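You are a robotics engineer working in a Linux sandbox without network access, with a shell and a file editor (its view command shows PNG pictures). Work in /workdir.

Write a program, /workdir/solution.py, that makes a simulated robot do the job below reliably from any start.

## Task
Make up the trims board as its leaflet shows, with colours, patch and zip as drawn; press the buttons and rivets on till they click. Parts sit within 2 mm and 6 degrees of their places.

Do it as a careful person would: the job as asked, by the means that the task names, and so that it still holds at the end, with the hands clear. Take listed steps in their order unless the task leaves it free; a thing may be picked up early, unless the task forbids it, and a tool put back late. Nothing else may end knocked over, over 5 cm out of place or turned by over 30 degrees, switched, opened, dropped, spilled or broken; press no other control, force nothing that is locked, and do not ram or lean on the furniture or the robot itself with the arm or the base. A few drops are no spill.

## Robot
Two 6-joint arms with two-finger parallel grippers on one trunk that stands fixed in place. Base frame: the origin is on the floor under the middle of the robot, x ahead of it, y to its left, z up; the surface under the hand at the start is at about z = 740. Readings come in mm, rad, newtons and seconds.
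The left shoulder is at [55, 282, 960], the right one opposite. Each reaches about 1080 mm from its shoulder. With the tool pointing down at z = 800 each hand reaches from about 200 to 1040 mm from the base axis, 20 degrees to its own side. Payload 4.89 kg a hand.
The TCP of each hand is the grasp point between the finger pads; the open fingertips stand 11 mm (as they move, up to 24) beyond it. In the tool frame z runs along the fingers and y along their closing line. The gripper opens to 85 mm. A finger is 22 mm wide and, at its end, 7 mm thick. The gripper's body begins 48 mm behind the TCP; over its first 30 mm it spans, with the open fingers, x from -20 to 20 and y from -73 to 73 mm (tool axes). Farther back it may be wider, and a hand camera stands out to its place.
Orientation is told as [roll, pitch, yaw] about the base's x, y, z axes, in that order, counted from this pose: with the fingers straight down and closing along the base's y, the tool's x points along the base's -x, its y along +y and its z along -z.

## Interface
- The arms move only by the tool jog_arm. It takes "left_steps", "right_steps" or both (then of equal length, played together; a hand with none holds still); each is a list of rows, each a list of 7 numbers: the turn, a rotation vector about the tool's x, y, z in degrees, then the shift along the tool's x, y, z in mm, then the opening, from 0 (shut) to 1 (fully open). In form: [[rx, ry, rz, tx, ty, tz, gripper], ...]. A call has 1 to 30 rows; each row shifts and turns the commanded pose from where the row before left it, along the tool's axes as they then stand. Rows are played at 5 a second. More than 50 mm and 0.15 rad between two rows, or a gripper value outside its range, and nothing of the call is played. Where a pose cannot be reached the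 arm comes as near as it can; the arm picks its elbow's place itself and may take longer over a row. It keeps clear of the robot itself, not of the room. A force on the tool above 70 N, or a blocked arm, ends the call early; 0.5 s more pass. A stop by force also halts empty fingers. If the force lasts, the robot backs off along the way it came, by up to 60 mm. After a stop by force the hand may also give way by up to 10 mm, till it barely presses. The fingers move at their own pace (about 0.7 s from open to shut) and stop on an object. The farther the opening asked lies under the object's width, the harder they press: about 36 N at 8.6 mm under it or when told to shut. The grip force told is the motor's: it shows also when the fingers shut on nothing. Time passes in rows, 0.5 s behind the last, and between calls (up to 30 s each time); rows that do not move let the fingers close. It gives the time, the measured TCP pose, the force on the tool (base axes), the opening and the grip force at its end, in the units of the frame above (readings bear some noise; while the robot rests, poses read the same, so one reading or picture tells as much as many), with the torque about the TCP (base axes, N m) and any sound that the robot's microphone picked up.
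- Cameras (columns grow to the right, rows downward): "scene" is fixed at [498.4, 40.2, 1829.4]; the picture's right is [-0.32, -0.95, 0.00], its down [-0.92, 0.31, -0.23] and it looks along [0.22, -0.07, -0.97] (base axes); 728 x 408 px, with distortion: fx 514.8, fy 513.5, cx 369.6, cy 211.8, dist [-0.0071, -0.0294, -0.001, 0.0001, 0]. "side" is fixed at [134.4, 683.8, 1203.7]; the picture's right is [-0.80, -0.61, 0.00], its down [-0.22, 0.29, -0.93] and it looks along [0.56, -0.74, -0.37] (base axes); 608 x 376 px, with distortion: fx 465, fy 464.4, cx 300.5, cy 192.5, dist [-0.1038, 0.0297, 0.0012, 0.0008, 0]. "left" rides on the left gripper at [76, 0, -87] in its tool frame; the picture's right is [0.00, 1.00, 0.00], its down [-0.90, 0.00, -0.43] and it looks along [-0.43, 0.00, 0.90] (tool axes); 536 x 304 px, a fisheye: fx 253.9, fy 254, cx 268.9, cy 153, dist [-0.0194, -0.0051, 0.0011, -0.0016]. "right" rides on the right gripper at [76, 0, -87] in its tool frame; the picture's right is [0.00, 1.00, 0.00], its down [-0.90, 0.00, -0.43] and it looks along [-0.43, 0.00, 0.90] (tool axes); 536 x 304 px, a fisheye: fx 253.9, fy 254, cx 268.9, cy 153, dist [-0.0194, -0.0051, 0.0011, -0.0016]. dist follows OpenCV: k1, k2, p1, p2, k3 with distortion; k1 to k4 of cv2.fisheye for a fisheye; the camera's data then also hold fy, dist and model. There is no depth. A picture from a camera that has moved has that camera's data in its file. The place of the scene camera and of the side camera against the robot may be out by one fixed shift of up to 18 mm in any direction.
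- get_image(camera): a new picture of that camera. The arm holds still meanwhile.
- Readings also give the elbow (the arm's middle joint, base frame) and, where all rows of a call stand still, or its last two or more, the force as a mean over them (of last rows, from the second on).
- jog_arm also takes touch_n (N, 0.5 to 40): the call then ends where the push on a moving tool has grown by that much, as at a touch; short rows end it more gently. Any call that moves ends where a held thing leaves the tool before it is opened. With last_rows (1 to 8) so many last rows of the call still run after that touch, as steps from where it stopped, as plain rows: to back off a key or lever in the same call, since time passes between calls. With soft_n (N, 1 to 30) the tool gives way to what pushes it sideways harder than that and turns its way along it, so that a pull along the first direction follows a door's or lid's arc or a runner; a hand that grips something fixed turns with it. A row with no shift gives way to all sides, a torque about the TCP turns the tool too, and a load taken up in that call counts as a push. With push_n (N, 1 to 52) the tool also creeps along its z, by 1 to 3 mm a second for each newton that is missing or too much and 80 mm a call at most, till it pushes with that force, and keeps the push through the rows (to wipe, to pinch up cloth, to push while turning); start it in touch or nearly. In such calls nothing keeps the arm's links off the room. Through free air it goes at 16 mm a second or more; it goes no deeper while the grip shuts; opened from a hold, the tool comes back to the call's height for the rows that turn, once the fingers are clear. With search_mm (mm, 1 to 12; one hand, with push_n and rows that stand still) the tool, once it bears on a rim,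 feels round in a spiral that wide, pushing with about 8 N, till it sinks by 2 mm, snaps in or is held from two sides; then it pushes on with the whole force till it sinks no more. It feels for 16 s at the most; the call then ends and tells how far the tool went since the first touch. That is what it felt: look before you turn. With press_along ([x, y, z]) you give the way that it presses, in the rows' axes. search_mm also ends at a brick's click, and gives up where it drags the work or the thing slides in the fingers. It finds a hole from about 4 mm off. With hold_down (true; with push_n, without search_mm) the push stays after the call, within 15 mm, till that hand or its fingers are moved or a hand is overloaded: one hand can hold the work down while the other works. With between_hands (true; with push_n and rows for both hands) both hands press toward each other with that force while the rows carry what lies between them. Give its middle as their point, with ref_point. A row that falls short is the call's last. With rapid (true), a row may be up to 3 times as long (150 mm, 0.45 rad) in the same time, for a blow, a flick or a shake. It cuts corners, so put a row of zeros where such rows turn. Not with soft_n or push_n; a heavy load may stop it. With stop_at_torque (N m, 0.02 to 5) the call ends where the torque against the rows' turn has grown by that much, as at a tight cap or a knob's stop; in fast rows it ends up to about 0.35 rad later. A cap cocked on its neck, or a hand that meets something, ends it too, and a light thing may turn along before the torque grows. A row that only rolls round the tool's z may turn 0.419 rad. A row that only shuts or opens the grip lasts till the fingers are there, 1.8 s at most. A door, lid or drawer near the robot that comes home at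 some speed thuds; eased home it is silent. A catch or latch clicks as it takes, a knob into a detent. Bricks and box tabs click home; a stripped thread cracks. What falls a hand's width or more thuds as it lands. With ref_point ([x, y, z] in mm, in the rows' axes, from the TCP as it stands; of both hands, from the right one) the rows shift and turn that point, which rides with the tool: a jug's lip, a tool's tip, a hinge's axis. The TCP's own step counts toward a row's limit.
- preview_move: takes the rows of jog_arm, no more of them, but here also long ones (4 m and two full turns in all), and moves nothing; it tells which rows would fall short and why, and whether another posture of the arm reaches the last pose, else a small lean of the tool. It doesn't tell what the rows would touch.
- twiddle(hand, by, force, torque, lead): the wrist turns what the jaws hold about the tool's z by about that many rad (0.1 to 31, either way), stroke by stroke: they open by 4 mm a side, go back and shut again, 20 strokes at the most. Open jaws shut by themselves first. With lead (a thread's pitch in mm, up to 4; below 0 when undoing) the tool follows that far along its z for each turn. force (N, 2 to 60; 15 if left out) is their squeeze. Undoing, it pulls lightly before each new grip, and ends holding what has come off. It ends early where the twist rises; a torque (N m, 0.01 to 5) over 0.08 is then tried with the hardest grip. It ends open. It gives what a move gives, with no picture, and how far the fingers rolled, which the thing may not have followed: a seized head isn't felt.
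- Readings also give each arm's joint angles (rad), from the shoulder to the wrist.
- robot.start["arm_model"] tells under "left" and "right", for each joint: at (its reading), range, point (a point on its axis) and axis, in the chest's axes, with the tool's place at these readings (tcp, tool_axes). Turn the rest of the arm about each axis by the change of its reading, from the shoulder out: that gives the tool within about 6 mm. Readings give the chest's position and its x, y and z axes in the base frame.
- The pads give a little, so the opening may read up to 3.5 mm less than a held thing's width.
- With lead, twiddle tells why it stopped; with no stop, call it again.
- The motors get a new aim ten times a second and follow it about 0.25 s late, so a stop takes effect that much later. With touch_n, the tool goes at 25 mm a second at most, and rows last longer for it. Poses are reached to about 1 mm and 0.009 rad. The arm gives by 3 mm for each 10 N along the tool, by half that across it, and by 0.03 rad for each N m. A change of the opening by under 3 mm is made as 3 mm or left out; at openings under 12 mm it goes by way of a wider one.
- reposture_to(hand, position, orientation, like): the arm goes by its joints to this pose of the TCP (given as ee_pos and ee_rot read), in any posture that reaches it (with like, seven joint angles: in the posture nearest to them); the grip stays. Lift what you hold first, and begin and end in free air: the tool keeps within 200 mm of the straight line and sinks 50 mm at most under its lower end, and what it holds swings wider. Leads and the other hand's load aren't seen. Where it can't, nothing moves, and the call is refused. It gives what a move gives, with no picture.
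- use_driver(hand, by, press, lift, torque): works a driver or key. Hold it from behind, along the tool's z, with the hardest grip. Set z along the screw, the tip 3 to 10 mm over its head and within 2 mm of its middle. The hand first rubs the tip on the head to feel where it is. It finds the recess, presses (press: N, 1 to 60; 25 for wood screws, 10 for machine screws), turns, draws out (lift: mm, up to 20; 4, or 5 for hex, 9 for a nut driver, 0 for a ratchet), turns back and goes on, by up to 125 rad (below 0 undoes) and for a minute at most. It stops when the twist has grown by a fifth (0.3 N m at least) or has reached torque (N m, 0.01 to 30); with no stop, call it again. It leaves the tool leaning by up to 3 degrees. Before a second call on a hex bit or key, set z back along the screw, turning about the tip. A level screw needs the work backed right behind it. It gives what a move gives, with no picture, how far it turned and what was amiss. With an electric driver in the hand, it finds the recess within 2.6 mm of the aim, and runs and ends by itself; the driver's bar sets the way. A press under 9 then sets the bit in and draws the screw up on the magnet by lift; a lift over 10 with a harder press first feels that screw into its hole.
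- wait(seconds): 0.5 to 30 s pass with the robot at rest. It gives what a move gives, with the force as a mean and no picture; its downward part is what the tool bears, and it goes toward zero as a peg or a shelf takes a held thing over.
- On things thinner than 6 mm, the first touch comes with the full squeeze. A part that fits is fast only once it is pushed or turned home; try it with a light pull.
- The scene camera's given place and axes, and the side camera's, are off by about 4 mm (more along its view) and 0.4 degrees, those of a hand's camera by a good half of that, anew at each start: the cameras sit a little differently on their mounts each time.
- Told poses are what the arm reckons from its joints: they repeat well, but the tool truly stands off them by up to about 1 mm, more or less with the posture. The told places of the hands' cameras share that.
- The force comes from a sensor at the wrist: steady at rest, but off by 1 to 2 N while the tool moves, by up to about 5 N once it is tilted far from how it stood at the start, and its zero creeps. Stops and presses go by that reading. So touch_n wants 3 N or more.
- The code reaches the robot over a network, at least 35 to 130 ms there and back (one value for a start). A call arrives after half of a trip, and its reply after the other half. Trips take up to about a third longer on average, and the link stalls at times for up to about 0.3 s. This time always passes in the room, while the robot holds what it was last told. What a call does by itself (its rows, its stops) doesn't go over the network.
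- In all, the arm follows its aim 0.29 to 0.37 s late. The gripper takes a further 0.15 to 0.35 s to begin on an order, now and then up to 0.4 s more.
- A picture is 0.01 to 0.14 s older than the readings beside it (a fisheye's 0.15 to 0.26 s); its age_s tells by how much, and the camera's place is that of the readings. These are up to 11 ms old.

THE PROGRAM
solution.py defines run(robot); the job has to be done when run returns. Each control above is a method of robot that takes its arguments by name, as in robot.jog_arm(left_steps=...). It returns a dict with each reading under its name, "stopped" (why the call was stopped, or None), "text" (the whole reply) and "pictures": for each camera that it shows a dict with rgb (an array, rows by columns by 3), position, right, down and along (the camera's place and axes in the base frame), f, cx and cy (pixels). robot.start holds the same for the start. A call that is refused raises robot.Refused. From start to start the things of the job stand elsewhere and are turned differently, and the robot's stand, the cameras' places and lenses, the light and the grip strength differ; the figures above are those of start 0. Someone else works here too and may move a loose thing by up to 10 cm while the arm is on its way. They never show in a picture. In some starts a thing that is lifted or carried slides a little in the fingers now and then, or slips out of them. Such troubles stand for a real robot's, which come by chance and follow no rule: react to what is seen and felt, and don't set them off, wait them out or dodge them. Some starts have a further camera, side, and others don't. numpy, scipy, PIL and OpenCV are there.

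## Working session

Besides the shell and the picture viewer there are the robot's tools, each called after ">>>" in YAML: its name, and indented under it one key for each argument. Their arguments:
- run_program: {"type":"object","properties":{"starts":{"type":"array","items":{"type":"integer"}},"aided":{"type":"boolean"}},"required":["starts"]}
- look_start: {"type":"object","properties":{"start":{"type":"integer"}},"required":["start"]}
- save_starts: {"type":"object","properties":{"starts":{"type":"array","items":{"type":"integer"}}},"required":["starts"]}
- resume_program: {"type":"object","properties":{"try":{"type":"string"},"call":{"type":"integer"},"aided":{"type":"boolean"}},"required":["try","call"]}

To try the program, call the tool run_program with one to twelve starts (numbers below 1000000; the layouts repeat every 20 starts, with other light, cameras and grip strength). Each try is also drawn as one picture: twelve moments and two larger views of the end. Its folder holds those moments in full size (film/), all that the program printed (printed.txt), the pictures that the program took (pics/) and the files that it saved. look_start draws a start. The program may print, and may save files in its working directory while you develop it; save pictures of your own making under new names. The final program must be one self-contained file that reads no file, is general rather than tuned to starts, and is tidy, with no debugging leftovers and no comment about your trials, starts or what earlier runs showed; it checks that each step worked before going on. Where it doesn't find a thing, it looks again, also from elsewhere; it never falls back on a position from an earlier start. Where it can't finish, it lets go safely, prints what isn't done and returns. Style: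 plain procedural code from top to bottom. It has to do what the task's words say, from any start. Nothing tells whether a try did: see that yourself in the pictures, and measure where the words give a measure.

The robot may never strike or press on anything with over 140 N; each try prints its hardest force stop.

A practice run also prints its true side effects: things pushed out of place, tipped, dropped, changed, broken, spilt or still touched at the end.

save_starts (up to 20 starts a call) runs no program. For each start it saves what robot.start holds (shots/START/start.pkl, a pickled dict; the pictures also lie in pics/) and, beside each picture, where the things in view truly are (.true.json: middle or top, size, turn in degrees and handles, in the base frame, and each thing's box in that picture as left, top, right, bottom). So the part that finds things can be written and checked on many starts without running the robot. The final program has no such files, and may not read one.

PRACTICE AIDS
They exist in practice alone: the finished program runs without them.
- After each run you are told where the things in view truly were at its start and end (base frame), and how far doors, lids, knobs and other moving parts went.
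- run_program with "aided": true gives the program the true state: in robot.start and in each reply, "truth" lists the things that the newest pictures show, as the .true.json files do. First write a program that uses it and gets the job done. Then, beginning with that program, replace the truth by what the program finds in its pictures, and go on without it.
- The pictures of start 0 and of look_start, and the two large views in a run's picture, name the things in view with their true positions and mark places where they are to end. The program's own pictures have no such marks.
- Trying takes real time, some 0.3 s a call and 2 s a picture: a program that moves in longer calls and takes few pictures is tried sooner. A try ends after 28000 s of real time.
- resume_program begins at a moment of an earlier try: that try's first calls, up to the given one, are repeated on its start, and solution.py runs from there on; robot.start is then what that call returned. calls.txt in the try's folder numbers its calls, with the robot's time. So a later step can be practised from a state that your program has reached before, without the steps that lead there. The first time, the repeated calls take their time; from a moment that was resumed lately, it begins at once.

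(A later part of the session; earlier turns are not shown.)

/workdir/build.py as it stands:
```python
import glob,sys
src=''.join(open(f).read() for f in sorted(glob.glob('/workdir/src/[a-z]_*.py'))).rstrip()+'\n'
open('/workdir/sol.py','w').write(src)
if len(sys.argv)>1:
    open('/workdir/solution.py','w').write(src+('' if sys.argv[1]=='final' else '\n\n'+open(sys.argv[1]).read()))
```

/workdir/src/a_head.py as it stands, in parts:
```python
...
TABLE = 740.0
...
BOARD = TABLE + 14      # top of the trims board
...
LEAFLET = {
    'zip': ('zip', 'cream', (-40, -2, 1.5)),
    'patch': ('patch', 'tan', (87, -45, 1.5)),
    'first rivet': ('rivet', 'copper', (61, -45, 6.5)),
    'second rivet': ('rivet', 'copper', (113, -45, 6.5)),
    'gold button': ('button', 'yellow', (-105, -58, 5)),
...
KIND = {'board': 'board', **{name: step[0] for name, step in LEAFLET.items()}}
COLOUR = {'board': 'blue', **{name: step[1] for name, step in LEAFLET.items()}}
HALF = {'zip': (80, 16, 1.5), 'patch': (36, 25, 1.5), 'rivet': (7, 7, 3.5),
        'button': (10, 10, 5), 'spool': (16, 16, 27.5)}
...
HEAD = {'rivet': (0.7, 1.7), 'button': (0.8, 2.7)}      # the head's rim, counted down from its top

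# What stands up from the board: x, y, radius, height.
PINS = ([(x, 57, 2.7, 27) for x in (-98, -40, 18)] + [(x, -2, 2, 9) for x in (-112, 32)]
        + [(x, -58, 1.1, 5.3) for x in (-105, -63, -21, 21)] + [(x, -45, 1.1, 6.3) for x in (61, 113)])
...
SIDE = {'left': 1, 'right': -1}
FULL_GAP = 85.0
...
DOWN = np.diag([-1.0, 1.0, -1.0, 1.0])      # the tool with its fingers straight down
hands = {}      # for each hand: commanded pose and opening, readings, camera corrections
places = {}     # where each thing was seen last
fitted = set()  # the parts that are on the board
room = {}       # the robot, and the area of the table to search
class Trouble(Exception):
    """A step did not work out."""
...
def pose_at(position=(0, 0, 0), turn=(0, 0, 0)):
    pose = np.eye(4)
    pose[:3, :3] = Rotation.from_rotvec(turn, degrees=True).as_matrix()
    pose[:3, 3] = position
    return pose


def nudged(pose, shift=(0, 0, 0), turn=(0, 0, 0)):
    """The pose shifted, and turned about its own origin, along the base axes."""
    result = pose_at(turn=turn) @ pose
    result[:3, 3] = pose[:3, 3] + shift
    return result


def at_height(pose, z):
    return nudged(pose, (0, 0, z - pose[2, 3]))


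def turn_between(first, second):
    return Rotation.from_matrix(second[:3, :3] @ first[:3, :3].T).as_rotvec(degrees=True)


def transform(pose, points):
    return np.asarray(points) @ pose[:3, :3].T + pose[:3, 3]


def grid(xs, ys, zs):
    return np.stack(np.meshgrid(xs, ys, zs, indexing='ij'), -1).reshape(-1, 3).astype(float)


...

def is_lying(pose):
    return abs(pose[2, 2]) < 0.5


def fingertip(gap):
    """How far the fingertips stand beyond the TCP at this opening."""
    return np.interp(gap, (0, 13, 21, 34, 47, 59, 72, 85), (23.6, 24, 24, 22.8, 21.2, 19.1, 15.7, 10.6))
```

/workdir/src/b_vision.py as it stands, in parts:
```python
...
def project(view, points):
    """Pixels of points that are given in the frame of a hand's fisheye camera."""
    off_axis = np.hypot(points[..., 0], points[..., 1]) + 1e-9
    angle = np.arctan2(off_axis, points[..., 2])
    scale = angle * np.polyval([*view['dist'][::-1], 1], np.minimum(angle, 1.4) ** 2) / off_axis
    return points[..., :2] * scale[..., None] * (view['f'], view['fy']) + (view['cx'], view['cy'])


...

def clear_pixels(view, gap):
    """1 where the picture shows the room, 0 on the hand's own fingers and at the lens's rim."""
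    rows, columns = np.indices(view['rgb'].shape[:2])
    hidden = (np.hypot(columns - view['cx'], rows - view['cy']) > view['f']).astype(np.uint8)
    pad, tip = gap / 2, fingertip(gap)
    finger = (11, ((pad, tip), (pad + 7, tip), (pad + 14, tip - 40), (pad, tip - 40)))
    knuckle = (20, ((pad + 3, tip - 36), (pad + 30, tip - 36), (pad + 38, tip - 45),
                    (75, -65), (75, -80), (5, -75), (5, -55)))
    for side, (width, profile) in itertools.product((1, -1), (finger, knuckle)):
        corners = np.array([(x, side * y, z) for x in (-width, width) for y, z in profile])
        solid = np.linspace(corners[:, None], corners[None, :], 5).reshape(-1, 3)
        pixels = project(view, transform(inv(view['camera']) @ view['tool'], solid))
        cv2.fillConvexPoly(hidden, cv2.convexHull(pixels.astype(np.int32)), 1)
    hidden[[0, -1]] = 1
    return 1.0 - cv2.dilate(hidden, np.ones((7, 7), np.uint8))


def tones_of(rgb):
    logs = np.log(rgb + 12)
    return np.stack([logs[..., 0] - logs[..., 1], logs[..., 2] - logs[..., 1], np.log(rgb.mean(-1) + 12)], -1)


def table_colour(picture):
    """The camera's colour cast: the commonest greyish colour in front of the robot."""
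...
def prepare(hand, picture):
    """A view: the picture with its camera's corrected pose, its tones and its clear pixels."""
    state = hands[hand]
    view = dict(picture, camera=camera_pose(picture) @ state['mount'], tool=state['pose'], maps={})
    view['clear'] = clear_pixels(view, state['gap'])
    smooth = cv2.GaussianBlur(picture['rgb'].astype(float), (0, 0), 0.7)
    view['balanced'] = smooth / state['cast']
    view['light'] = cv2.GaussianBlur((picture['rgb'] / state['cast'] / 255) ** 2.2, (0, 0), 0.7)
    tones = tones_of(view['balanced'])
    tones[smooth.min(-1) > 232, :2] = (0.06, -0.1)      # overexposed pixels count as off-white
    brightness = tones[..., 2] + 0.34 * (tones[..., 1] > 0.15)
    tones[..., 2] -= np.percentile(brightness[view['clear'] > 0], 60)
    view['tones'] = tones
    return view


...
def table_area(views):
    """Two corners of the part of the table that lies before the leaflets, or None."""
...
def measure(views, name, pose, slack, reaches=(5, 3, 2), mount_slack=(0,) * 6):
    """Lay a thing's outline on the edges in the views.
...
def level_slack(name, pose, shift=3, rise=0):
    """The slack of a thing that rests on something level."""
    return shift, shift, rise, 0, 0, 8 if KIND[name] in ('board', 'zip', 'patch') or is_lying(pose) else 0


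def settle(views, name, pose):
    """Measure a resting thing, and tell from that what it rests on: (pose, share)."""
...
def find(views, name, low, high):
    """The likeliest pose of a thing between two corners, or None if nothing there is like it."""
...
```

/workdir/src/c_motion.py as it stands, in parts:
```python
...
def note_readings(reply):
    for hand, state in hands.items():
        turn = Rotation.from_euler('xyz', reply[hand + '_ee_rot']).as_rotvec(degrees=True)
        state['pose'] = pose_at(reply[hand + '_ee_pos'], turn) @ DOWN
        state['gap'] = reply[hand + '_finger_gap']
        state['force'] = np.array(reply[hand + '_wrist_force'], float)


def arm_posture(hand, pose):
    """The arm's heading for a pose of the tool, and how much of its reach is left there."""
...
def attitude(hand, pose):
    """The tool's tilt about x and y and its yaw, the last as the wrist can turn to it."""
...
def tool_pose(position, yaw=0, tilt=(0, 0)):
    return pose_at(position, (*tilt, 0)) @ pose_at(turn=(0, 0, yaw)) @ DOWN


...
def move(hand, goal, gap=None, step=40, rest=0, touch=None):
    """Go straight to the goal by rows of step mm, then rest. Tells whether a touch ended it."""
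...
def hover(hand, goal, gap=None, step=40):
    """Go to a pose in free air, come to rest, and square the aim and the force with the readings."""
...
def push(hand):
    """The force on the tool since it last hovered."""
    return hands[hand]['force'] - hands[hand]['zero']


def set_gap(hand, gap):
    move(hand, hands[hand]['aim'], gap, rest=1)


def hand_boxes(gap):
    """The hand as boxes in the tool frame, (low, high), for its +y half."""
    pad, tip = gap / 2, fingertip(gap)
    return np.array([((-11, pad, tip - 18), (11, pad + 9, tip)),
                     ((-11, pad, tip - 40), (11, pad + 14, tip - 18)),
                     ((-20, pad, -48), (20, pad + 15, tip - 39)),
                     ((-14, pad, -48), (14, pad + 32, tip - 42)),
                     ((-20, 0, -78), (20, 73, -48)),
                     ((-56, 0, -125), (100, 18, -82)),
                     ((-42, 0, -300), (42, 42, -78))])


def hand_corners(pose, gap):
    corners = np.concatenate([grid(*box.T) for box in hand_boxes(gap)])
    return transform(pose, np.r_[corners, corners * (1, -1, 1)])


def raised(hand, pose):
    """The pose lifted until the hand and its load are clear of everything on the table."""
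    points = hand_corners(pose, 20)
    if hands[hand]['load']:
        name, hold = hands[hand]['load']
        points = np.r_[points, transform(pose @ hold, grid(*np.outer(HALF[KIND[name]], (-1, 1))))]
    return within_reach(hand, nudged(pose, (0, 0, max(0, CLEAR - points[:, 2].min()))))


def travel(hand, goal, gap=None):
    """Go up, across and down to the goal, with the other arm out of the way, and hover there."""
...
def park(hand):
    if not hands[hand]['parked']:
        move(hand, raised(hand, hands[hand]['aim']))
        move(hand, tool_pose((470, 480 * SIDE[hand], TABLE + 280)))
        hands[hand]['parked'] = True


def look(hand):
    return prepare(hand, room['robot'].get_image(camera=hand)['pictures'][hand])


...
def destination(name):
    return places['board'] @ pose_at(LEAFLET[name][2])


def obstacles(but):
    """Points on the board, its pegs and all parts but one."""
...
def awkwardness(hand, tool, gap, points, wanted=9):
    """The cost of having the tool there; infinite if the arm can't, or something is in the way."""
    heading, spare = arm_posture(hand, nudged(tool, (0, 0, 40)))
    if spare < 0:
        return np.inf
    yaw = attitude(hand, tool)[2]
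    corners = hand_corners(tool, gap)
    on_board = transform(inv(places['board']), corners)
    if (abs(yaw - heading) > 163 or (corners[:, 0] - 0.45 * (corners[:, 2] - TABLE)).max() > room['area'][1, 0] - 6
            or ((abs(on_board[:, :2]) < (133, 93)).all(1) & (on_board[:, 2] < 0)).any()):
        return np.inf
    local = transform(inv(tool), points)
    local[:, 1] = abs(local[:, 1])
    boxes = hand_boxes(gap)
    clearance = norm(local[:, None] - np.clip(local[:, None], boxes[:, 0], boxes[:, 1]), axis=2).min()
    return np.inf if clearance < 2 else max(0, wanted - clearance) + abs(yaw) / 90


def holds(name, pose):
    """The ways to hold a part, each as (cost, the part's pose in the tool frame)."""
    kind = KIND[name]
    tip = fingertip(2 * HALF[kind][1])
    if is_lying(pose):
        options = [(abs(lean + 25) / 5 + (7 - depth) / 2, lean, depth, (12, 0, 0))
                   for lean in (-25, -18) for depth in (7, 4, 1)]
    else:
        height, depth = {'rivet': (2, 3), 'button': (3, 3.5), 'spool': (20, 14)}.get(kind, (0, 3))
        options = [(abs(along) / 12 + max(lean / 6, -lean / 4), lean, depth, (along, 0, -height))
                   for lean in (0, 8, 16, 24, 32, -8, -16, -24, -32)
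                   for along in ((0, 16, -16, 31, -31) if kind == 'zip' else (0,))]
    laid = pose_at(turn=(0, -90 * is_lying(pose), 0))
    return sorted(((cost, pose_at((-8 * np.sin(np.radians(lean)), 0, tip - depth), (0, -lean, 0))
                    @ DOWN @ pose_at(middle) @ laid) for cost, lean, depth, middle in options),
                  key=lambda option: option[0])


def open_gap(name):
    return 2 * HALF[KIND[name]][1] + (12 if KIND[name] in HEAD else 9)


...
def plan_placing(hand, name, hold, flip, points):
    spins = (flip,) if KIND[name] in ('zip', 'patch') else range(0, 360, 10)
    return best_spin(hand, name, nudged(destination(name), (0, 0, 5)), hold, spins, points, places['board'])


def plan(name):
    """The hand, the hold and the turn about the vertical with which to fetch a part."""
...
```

```bash
cd /workdir && python3 - <<'E'
s=open('src/c_motion.py').read()
s=s.replace("""                     ((-20, 0, -78), (20, 73, -48)),
""","""                     ((-20, 0, -78), (20, pad + 15, -48)),
                     ((-14, 0, -62), (14, min(pad + 38, 73), -48)),
                     ((-14, 0, -78), (14, min(pad + 45, 73), -62)),
                     ((-14, 0, -100), (14, 73, -78)),
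""")
s=s.replace("0.45 * (corners[:, 2] - TABLE)","0.48 * (corners[:, 2] - TABLE)").replace("(on_board[:, 2] < 0)","(on_board[:, 2] < -2)")
a=s.index("def holds(");b=s.index("def open_gap")
s=s[:a]+'''def holds(name, pose):
    """The ways to hold a part, each as (cost, the part's pose in the tool frame), cheapest first.

    The hand may lean about its closing line; a positive lean lifts the camera's side. The pads
    meet the part so deep behind the fingertips, so far along it and so high above its middle.
    """
    kind = KIND[name]
    if is_lying(pose):
        options = [(abs(lean + 25) / 5 + (7 - depth) / 2 + abs(roll) / 5, lean, depth,
                    pose_at((12, 0, 0), (roll, 0, 0)) @ pose_at(turn=(0, -90, 0)))
                   for lean in (-25, -18) for depth, roll in ((7, 0), (4, 0), (2, 0), (4, 15), (4, -15))]
    else:
        height, depth = {'rivet': (2, 3), 'button': (3, 3.5), 'spool': (20, 14)}.get(kind, (0, 3))
        options = [(abs(along) / 12 + abs(lean) / 6 + min(lean, 0) ** 2 / 60, lean, depth, pose_at((along, 0, -height)))
                   for lean in range(-32, 33, 8) for along in ((0, 16, -16, 31, -31) if kind == 'zip' else (0,))]
    tip = fingertip(2 * HALF[kind][1])
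    return [(cost, pose_at((-8 * np.sin(np.radians(lean)), 0, tip - depth), (0, -lean, 0)) @ DOWN @ part)
            for cost, lean, depth, part in sorted(options, key=lambda option: option[0])]


'''+s[b:]
open('src/c_motion.py','w').write(s)

s=open('src/b_vision.py').read()
a=s.index("def clear_pixels(");b=s.index("def tones_of(")
s=s[:a]+'''def masked(view, solids):
    """The view without the pixels that some convex solids, given by their corners, hide."""
    hidden = np.zeros(view['clear'].shape, np.uint8)
    for corners in solids:
        inside = np.linspace(corners[:, None], corners[None, :], 5).reshape(-1, 3)
        pixels = project(view, transform(inv(view['camera']), inside))
        cv2.fillConvexPoly(hidden, cv2.convexHull(pixels.astype(np.int32)), 1)
    return dict(view, clear=view['clear'] * (1 - cv2.dilate(hidden, np.ones((7, 7), np.uint8))))


def finger_solids(tool, gap):
    pad, tip = gap / 2, fingertip(gap)
    finger = (11, ((pad, tip), (pad + 7, tip), (pad + 14, tip - 40), (pad, tip - 40)))
    knuckle = (20, ((pad + 3, tip - 36), (pad + 30, tip - 36), (pad + 38, tip - 45),
                    (75, -65), (75, -80), (5, -75), (5, -55)))
    return [transform(tool, [(x, side * y, z) for x in (-width, width) for y, z in profile])
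            for side in (1, -1) for width, profile in (finger, knuckle)]


'''+s[b:]
s=s.replace("""    view['clear'] = clear_pixels(view, state['gap'])
""","""    rows, columns = np.indices(picture['rgb'].shape[:2])
    view['clear'] = 1.0 * (np.hypot(columns - view['cx'], rows - view['cy']) < view['f'])
    view['clear'][:3] = view['clear'][-3:] = 0
""").replace("""    tones[..., 2] -= np.percentile(brightness[view['clear'] > 0], 60)
    view['tones'] = tones
    return view
""","""    view = masked(view, finger_solids(state['pose'], state['gap']))
    tones[..., 2] -= np.percentile(brightness[view['clear'] > 0], 60)
    return dict(view, tones=tones)
""")
open('src/b_vision.py','w').write(s)
s=open('src/a_head.py').read()
s=s.replace('''def is_lying(pose):''','''def corners_of(name, pose):
    return transform(pose, grid(*np.outer(HALF[KIND[name]], (-1, 1))))


def is_lying(pose):''')
s=s.replace('''
# What stands up''','''# How far above its place a part meets its pin, and how far above it the fingers let it go.
ENTRY = {'zip': (9, 2), 'patch': (6.3, 2), 'rivet': (3.3, 1), 'button': (5.3, 1.2), 'spool': (27, 0)}

# What stands up''')
open('src/a_head.py','w').write(s)
s=open('src/c_motion.py').read()
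s=s.replace("transform(pose @ hold, grid(*np.outer(HALF[KIND[name]], (-1, 1))))","corners_of(name, pose @ hold)")
open('src/c_motion.py','w').write(s)
E
cat > src/d_task.py <<'E'
# ---------------------------------------------------------------- looking round

def get_ready(robot):
    for store in (hands, places, fitted, room):
        store.clear()
    room['robot'] = robot
    for hand in SIDE:
        shoulder = np.add(robot.start['chest position'], robot.start['arm_model'][hand]['point'][0])
        hands[hand] = dict(shoulder=shoulder, mount=np.eye(4), cast=table_colour(robot.start['pictures'][hand]),
                           opening=1.0, load=None, parked=True, heard=[])
    note_readings(robot.start)
    for state in hands.values():
        state.update(aim=state['pose'], zero=state['force'])


def find_table_and_board():
    views = [prepare(hand, room['robot'].start['pictures'][hand]) for hand in SIDE]
    for x, y in ((720, 250), (560, 200), (780, 300)):
        for hand in SIDE:
            hover(hand, tool_pose((x, y * SIDE[hand], TABLE + 305)))
            hands[hand]['parked'] = False
            views.append(look(hand))
        room['area'] = table_area(views)
        places['board'] = None if room['area'] is None else find(views, 'board', *room['area'])
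        if places['board'] is not None:
            return
    raise Trouble('the trims board is nowhere to be seen')


def calibrate(hand):
    """Find how the camera truly sits on this hand, from three looks at the bare board."""
    for attempt in range(3):
        views = []
        for yaw, height, back in ((-90, 110, 10), (0, 145, 30), (90, 110, 10)):
            above = tool_pose(places['board'][:3, 3] + (0, 0, height + 15 * attempt), yaw)
            travel(hand, above @ pose_at((back, 0, 0)), FULL_GAP)
            views.append(look(hand))
        board, share, mount = measure(views, 'board', places['board'], (8, 8, 0, 0, 0, 3), (10, 5, 3, 2),
                                      (3, 3, 3, 0.4, 0.4, 0.4))
        if share > 0.8:
            hands[hand]['mount'], places['board'] = mount, board
            return
        survey(['board'])
    raise Trouble(f'the {hand} camera does not show the board clearly')


def survey(names):
    """Look over the whole table for these things; for those that don't show, again from elsewhere."""
    (_, right), (foot, left) = room['area']
    for name in names:
        if name != 'board':
            places.pop(name, None)
    names = sorted(names, key=lambda name: (name != 'board', COLOUR[name] in ('white', 'silver')))
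    for stops, height in ((((290, 110), (200, 320)), 260), (((170, 130), (300, 350)), 220),
                          (((380, 200), (250, 30), (130, 230), (200, 400)), 190)):
        views = []
        for hand in sorted(SIDE, key=lambda hand: hands[hand]['parked']):
            for back, aside in stops:
                stop = tool_pose((foot - back, (left + right) / 2 + aside * SIDE[hand], TABLE + height))
                travel(hand, stop, None if hands[hand]['load'] else FULL_GAP)
                views.append(without_load(hand, look(hand)))
        for name in list(names):
            pose = find(views, name, *room['area'])
            if pose is not None:
                places[name] = pose
                names.remove(name)
        if not names:
            return


def without_load(hand, view):
    if not hands[hand]['load']:
        return view
    name, hold = hands[hand]['load']
    return masked(view, [corners_of(name, view['tool'] @ hold)])


def measure_board(hand, view):
    """Bring the board's pose up to date from a close view. Tells whether it was still there."""
    spools = [corners_of(name, pose) for name, pose in places.items() if KIND[name] == 'spool']
    view = masked(without_load(hand, view), spools)
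    board, share, _ = measure([view], 'board', places['board'], (1.5, 1.5, 0.1, 0, 0, 0.5))
    if share > 0.6:
        places['board'] = at_height(board, BOARD)
    return share > 0.6


def measure_load(hand, view):
    """Bring the pose of the part in the fingers up to date."""
    name, hold = hands[hand]['load']
    kind = KIND[name]
    slack = (3, 0.3, 0, 0, 0, 0) if kind in HEAD else (3, 0.3, 0.5, 0.5, 3, 0 if kind == 'spool' else 0.5)
    near = dict(view, camera=inv(view['tool'] @ hold) @ view['camera'])
    slip, share, _ = measure([near], name, np.eye(4), slack, (8, 4, 2))
    if share < 0.5:
        raise Trouble(f'the {name} is not straight in the fingers')
    hands[hand]['load'] = name, hold @ slip


# ---------------------------------------------------------------- the steps

def approach(name):
    """Bring a hand over a part, measuring it on the way: (hand, hold, flip, the tool's pose to grip)."""
    views = []
    for height in (75, 25, 25, 25):
        hand, hold, flip, tool = plan(name)
        here = hands[hand]['aim']
        if len(views) > 1 and norm(here[:2, 3] - tool[:2, 3]) < 3 and norm(turn_between(here, tool)) < 12:
            return hand, hold, flip, tool
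        travel(hand, nudged(tool, (0, 0, height + 15 * (KIND[name] == 'spool'))), open_gap(name))
        views.append(look(hand))
        middle = places[name][:3, 3]
        pose = find(views[-2:], name, middle - 60, middle + 60)
        pose, share = settle(views[-2:], name, places[name] if pose is None else pose)
        if share < 0.6:
            raise Trouble(f'the {name} is not where it was')
        places[name] = pose
    raise Trouble(f'the {name} does not keep still')


def check_grip(hand):
    name, _ = hands[hand]['load']
    if abs(hands[hand]['gap'] - 2 * HALF[KIND[name]][1] + 0.5) > 2.5:
        hands[hand]['load'] = None
        raise Trouble(f'the {name} is not in the fingers')


def pick(name):
    hand, hold, flip, tool = approach(name)
    if move(hand, tool, step=3, touch=4):
        short = hands[hand]['pose'][2, 3] - tool[2, 3]
        move(hand, nudged(hands[hand]['aim'], (0, 0, 0.7)))
        if short > 4:
            raise Trouble(f'something is in the way at the {name}')
    set_gap(hand, 0 if KIND[name] in HEAD else 2 * HALF[KIND[name]][1] - 5)
    hold = nudged(hold, transform(inv(hands[hand]['pose']), tool[:3, 3]) * (1, 0, 1))
    hands[hand]['load'] = name, hold
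    check_grip(hand)
    del places[name]
    move(hand, nudged(hands[hand]['aim'], (0, 0, 16)), step=4)
    check_grip(hand)
    return hand, flip


def release(hand):
    name, hold = hands[hand]['load']
    places[name] = hands[hand]['pose'] @ hold
    set_gap(hand, open_gap(name))
    hands[hand]['load'] = None


def stand_up(name):
    """Take a lying spool, and set it on its end on the free front of the table."""
    hand, _ = pick(name)
    hold, points, options = hands[hand]['load'][1], obstacles(name), []
    for back, aside in itertools.product((400, 430, 460), (190, 120, 260)):
        spot = (room['area'][1, 0] - back, aside * SIDE[hand], TABLE + HALF['spool'][2])
        upright = pose_at(spot, (0, 0, 90 * SIDE[hand]))
        heading = arm_posture(hand, upright @ inv(hold))[0]
        upright = nudged(upright, turn=(0, 0, heading - 10 * SIDE[hand]))
        options.append((awkwardness(hand, upright @ inv(hold), 50, points, 40) + len(options), upright))
    cost, upright = min(options, key=lambda option: option[0])
    if cost == np.inf:
        raise Trouble(f'there is no room to stand the {name} up')
    travel(hand, nudged(hands[hand]['aim'], (0, 0, 110)))
    travel(hand, nudged(upright @ inv(hold), (0, 0, 120)))
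    check_grip(hand)
    measure_load(hand, look(hand))
    tool = upright @ inv(hands[hand]['load'][1])
    hover(hand, nudged(tool, (0, 0, 8)), step=25)
    move(hand, nudged(tool, (0, 0, -3)), step=1, touch=3)
    check_grip(hand)
    release(hand)
    move(hand, nudged(hands[hand]['aim'], (0, 0, 10)) @ pose_at((0, 0, -35)), step=10)
    places[name] = pose_at(upright[:3, 3])


def line_up(hand, name, flip):
    """Bring the held part over its place, measuring both: the tool's pose with the part seated."""
    def seat():
        return nudged(destination(name), turn=(0, 0, spin)) @ inv(hands[hand]['load'][1])

    for _ in range(3):
        cost, spin = plan_placing(hand, name, hands[hand]['load'][1], flip, obstacles(name))
        if cost == np.inf:
            raise Trouble(f'the {name} cannot be put on the way it is held')
        for height in (75, ENTRY[KIND[name]][0] + 15):
            travel(hand, nudged(seat(), (0, 0, height)))
            check_grip(hand)
            view = look(hand)
            measure_load(hand, view)
            if not measure_board(hand, view):
                break
        else:
            return seat()
        survey(['board'])
    raise Trouble('the board does not keep still')


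def thread_on(hand, name, seat):
    """Lower the held part over its pins. Tells whether it went on."""
    kind = KIND[name]
    entry, stop = ENTRY[kind]
    stop = max(stop, BOARD + 0.5 - hand_corners(seat, hands[hand]['gap'])[:, 2].min())
    hover(hand, nudged(seat, (0, 0, entry + 7)), step=4)
    hover(hand, nudged(seat, (0, 0, entry + 2)), step=2)
    if kind == 'spool':
        move(hand, nudged(seat, (0, 0, entry - 4)), step=1, rest=1)
        if push(hand)[2] > 3:
            return False
        move(hand, nudged(seat, (0, 0, -1)), step=2, touch=6)
    else:
        move(hand, nudged(seat, (0, 0, stop - 3 * (kind in HEAD))), step=1, rest=1)
    return hands[hand]['pose'][2, 3] - seat[2, 3] < stop + 1.3


def put_on(hand, name, flip):
    for _ in range(3):
        seat = line_up(hand, name, flip)
        if thread_on(hand, name, seat):
            release(hand)
            hover(hand, nudged(hands[hand]['aim'], (0, 0, 35)), step=10)
            return
    raise Trouble(f'the {name} does not go on')


def clicked(hand):
    sounds = [word for line in hands[hand]['heard'] for word in line.replace(',', ' ').split()
              if word in ('snap', 'click', 'pop')]
    return bool(sounds) and sounds[-1] != 'pop'


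def press_home(hand, name):
    """Press a button or a rivet down with the shut fingertips until it clicks."""
    top = nudged(destination(name), (0, 0, HALF[KIND[name]][2] + 1))
    points, options = obstacles(name), []
    for lean, spin in itertools.product(range(-32, 33, 8), range(0, 360, 10)):
        tool = nudged(top, turn=(0, 0, spin)) @ inv(pose_at((-10 * np.sign(lean), 0, fingertip(0)), (0, -lean, 0)) @ DOWN)
        effort = abs(lean) + norm(attitude(hand, tool) - attitude(hand, hands[hand]['aim'])) / 10
        options.append((effort + awkwardness(hand, tool, 0, points, 3), tool))
    cost, tool = min(options, key=lambda option: option[0])
    if cost == np.inf:
        raise Trouble(f'there is no room to press the {name}')
    move(hand, nudged(tool, (0, 0, 30)), gap=0, rest=3)
    hover(hand, nudged(tool, (0, 0, 3)), step=10)
    offset = np.array([0, 0, 1.0])
    while not clicked(hand) and push(hand)[2] < 52 and offset[2] > -35:
        offset += np.r_[0.15 * push(hand)[:2], -4]
        move(hand, nudged(tool, offset), step=1.5)
    hover(hand, nudged(tool, (0, 0, 30)), step=8)
    hover(hand, hands[hand]['aim'], gap=50)
    if not clicked(hand):
        raise Trouble(f'the {name} did not click')


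def check_place(hand, name):
    view = look(hand)
    measure_board(hand, view)
    place = destination(name)
    pose, share, _ = measure([view], name, place, level_slack(name, place))
    if share < 0.5 or norm(pose[:2, 3] - place[:2, 3]) > 1.8:
        raise Trouble(f'the {name} is not in its place')


def fit(name):
    if name not in places:
        raise Trouble(f'the {name} is nowhere to be seen')
    if is_lying(places[name]):
        stand_up(name)
    hand, flip = pick(name)
    hands[hand]['heard'] = []
    put_on(hand, name, flip)
    check_place(hand, name)
    if KIND[name] in HEAD and not clicked(hand):
        press_home(hand, name)
        check_place(hand, name)
    fitted.add(name)


def run(robot):
    get_ready(robot)
    try:
        find_table_and_board()
        for hand in ('right', 'left'):
            calibrate(hand)
        survey(LEAFLET)
        for name in LEAFLET:
            fit(name)
    except Trouble as trouble:
        print(f'Stopped: {trouble}.')
    for hand in SIDE:
        park(hand)
    missing = [name for name in LEAFLET if name not in fitted]
    print('Not done: ' + ', '.join(missing) if missing else 'The trims board is made up.')
E
cat > harness.py <<'E'
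# ======================= development harness =======================
import pickle, time, traceback, sys
np.set_printoptions(suppress=True, precision=2, linewidth=200)
LOG=[]; H={'truth':{}, 't':0, 'stack':[]}
TN={'board':'trims board','zip':'zip card','patch':'waist patch','rivet':'patch rivet','button':'tack button','spool':'sample spool'}
OUT=open('dev.txt','w')
def say(*a): print('%6.1f'%H['t'],*a,file=OUT,flush=True)
def wrap(n,after=None,before=None):
    f=globals()[n]
    def g(*a,**k):
        H['stack'].append(n)
        try:
            b=before(*a,**k) if before else None
            r=f(*a,**k)
        except Trouble as e:
            if not getattr(e,'said',0): say('TROUBLE',n,e,'pic',len(LOG)-1);e.said=1
            raise
        finally: H['stack'].pop()
        if after: after(r,b,*a,**k)
        return r
    globals()[n]=g
class Spy:
    def __init__(s,r): s.r=r;s.start=r.start;s.Refused=r.Refused
    def get_image(s,**k):
        r=s.r.get_image(**k);H['now']=r.get('truth') or []
        for t in H['now']:
            key=(t['name'],tuple(t['centre']))
            held=[st['pose']@st['load'][1] for st in hands.values() if st['load']]
            if not any(k[0]==key[0] and norm(np.subtract(k[1],key[1]))<2.5 for k in H['truth']) and not any(norm(p[:3,3]-key[1])<25 for p in held):
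                H['truth'][key]=t
                if H.get('go'): say('   new place',t['name'],t['centre'],t['yaw'],t['tilt'])
        return r
    def jog_arm(s,**k):
        r=s.r.jog_arm(**k);H['t']=r['t']
        t=[l[:100] for l in r['text'].split('\n') if not l.startswith(('t:','left_','right_','chest','left joints','right joints','taken','stops so'))]
        if t: say('   ',H['stack'][-2:],t)
        return r
def a_prepare(v,b,hand,p):
    st=hands[hand];LOG.append(dict(pic={k:x for k,x in p.items() if k!='rgb'},png=cv2.imencode('.png',p['rgb'])[1],hand=hand,state={k:st[k] for k in('mount','cast','pose','gap','load','shoulder')},places=dict(places),fitted=set(fitted),truth=H.get('now'),stack=list(H['stack']),name=H.get('name'),t=H['t'],area=room.get('area')))
def tr(name,pose):
    c=[t for t in H.get('now',[]) if t['name']==TN[KIND[name]]]
    if not c: return ''
    t=min(c,key=lambda t:norm(t['centre']-pose[:3,3]));return f"true-est {t['centre']-pose[:3,3]} z {t['centre'][2]} tilt {t['tilt']}"
def a_measure(r,b,views,name,*a,**k): H['share']=r[1];H['meas']=r[0]
def b_fit(name): H['name']=name;H['go']=1;say('==',name)
def a_load(r,b,hand,view):
    n,h=hands[hand]['load'];d=inv(b)@h;say('  load pic',len(LOG)-1,'slip',d[:3,3],turn_between(np.eye(4),d),'sh %.2f'%H['share'],tr(n,view['tool']@h))
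def a_board(r,b,hand,view): say('  board',r,places['board'][:2,3]-b[:2,3],'%.2f'%turn_between(b,places['board'])[2],'sh %.2f'%H['share'])
def a_thread(r,b,hand,name,seat,*a,**k): say('  thread',r,'err',hands[hand]['pose'][:3,3]-seat[:3,3],turn_between(seat,hands[hand]['pose']),'F',push(hand))
def a_check(r,b,hand,name,*a,**k): say('  check pic',len(LOG)-1,(H['meas'][:3,3]-destination(name)[:3,3])@hands[hand]['pose'][:3,:3],'sh %.2f'%H['share'],tr(name,destination(name)))
def a_approach(r,b,name): say('  approach pic',len(LOG)-1,r[0],attitude(r[0],r[3]),'sh %.2f'%H['share'],tr(name,places[name]))
def a_move(r,b,hand,goal,*a,**k):
    if H['stack'][-1:]==['press_home'] and 'gap' not in k: say('    press z %.1f'%hands[hand]['pose'][2,3],'F',push(hand))
def a_survey(r,b,names,*a,**k):
    o=[]
    for n in names:
        if n not in places: o.append(n+' MISSING');continue
        c=[t for t in H['truth'].values() if t['name']==TN[KIND[n]]]
        e=min([norm(t['centre']-places[n][:3,3]-(0,0,{'board':7,'zip':3}.get(n,0))) for t in c],default=0)
        if e>3:o.append(f'{n} off {e:.0f}')
    say('survey pic',len(LOG)-1,o)
wrap('prepare',a_prepare);wrap('measure',a_measure);wrap('fit',None,b_fit);wrap('measure_load',a_load,lambda h,v:hands[h]['load'][1]);wrap('measure_board',a_board,lambda h,v:places['board'])
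wrap('thread_on',a_thread);wrap('check_place',a_check);wrap('approach',a_approach);wrap('move',a_move);wrap('survey',a_survey)
wrap('pick',lambda r,b,n:say('  picked gap',hands[r[0]]['gap']));wrap('calibrate',lambda r,b,h:say('calibrated',h,'%.2f'%H['share'],hands[h]['mount'][:3,3]))
for n in('press_home','line_up','stand_up','put_on'):wrap(n)
real_run=run
def run(robot):
    try: real_run(Spy(robot))
    except Exception: say(traceback.format_exc());print('CRASH')
    say('END cpu %.0f'%time.process_time(),'pics',len(LOG),sorted(set(LEAFLET)-fitted));pickle.dump(LOG,open('log.pkl','wb'))
E
python3 t6.py | grep -E "^( 1|12|17| 3)"; python3 build.py harness.py; df -h /workdir | tail -1
```

```text
 1 |zi r 92 o16>-28 |pa l 89>-28 |fi l -1>112 |se l -1>122 |go l 79 L32>122 |si l 79 L24>112 |bl l -1 L-8>2 |re l -1>12 |ye r -4>-48 |wh r -1>-78 |gr r 1>-148 2.4s
 3 |zi r -128 o0>3 |pa l -79>3 |fi l 1>-27 |se l 1 L-8>3 |go l 1>-137 |si l 1>-137 |bl l 1>-137 |re l 1>-27 |ye r 2>143 |wh r 56 L-25 lying low 746 |gr r 3>53 2.6s
12 |zi r 96 L16 o28>-93 |pa l -101>87 |fi l -1>47 |se l -1>57 |go l -1 L-16>-53 |si l -1 L16>97 |bl l -1 L-8>-53 |re l -1>47 |ye r 3>-113 |wh r -4>-143 |gr r -84 L-25 lying low 746 2.7s
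17 |zi r 81 o0>14 |pa l -100>-166 |fi l 0>144 |se l -0>-176 |go l -0>34 |si l 0>54 |bl l -0>54 |re l -0>54 |ye r 75 L-25 lying low 746 |wh r 1>-36 |gr r 86 L-25 lying low 746 1.4s
/dev/vda        252G  2.1G   80G   3% /
```

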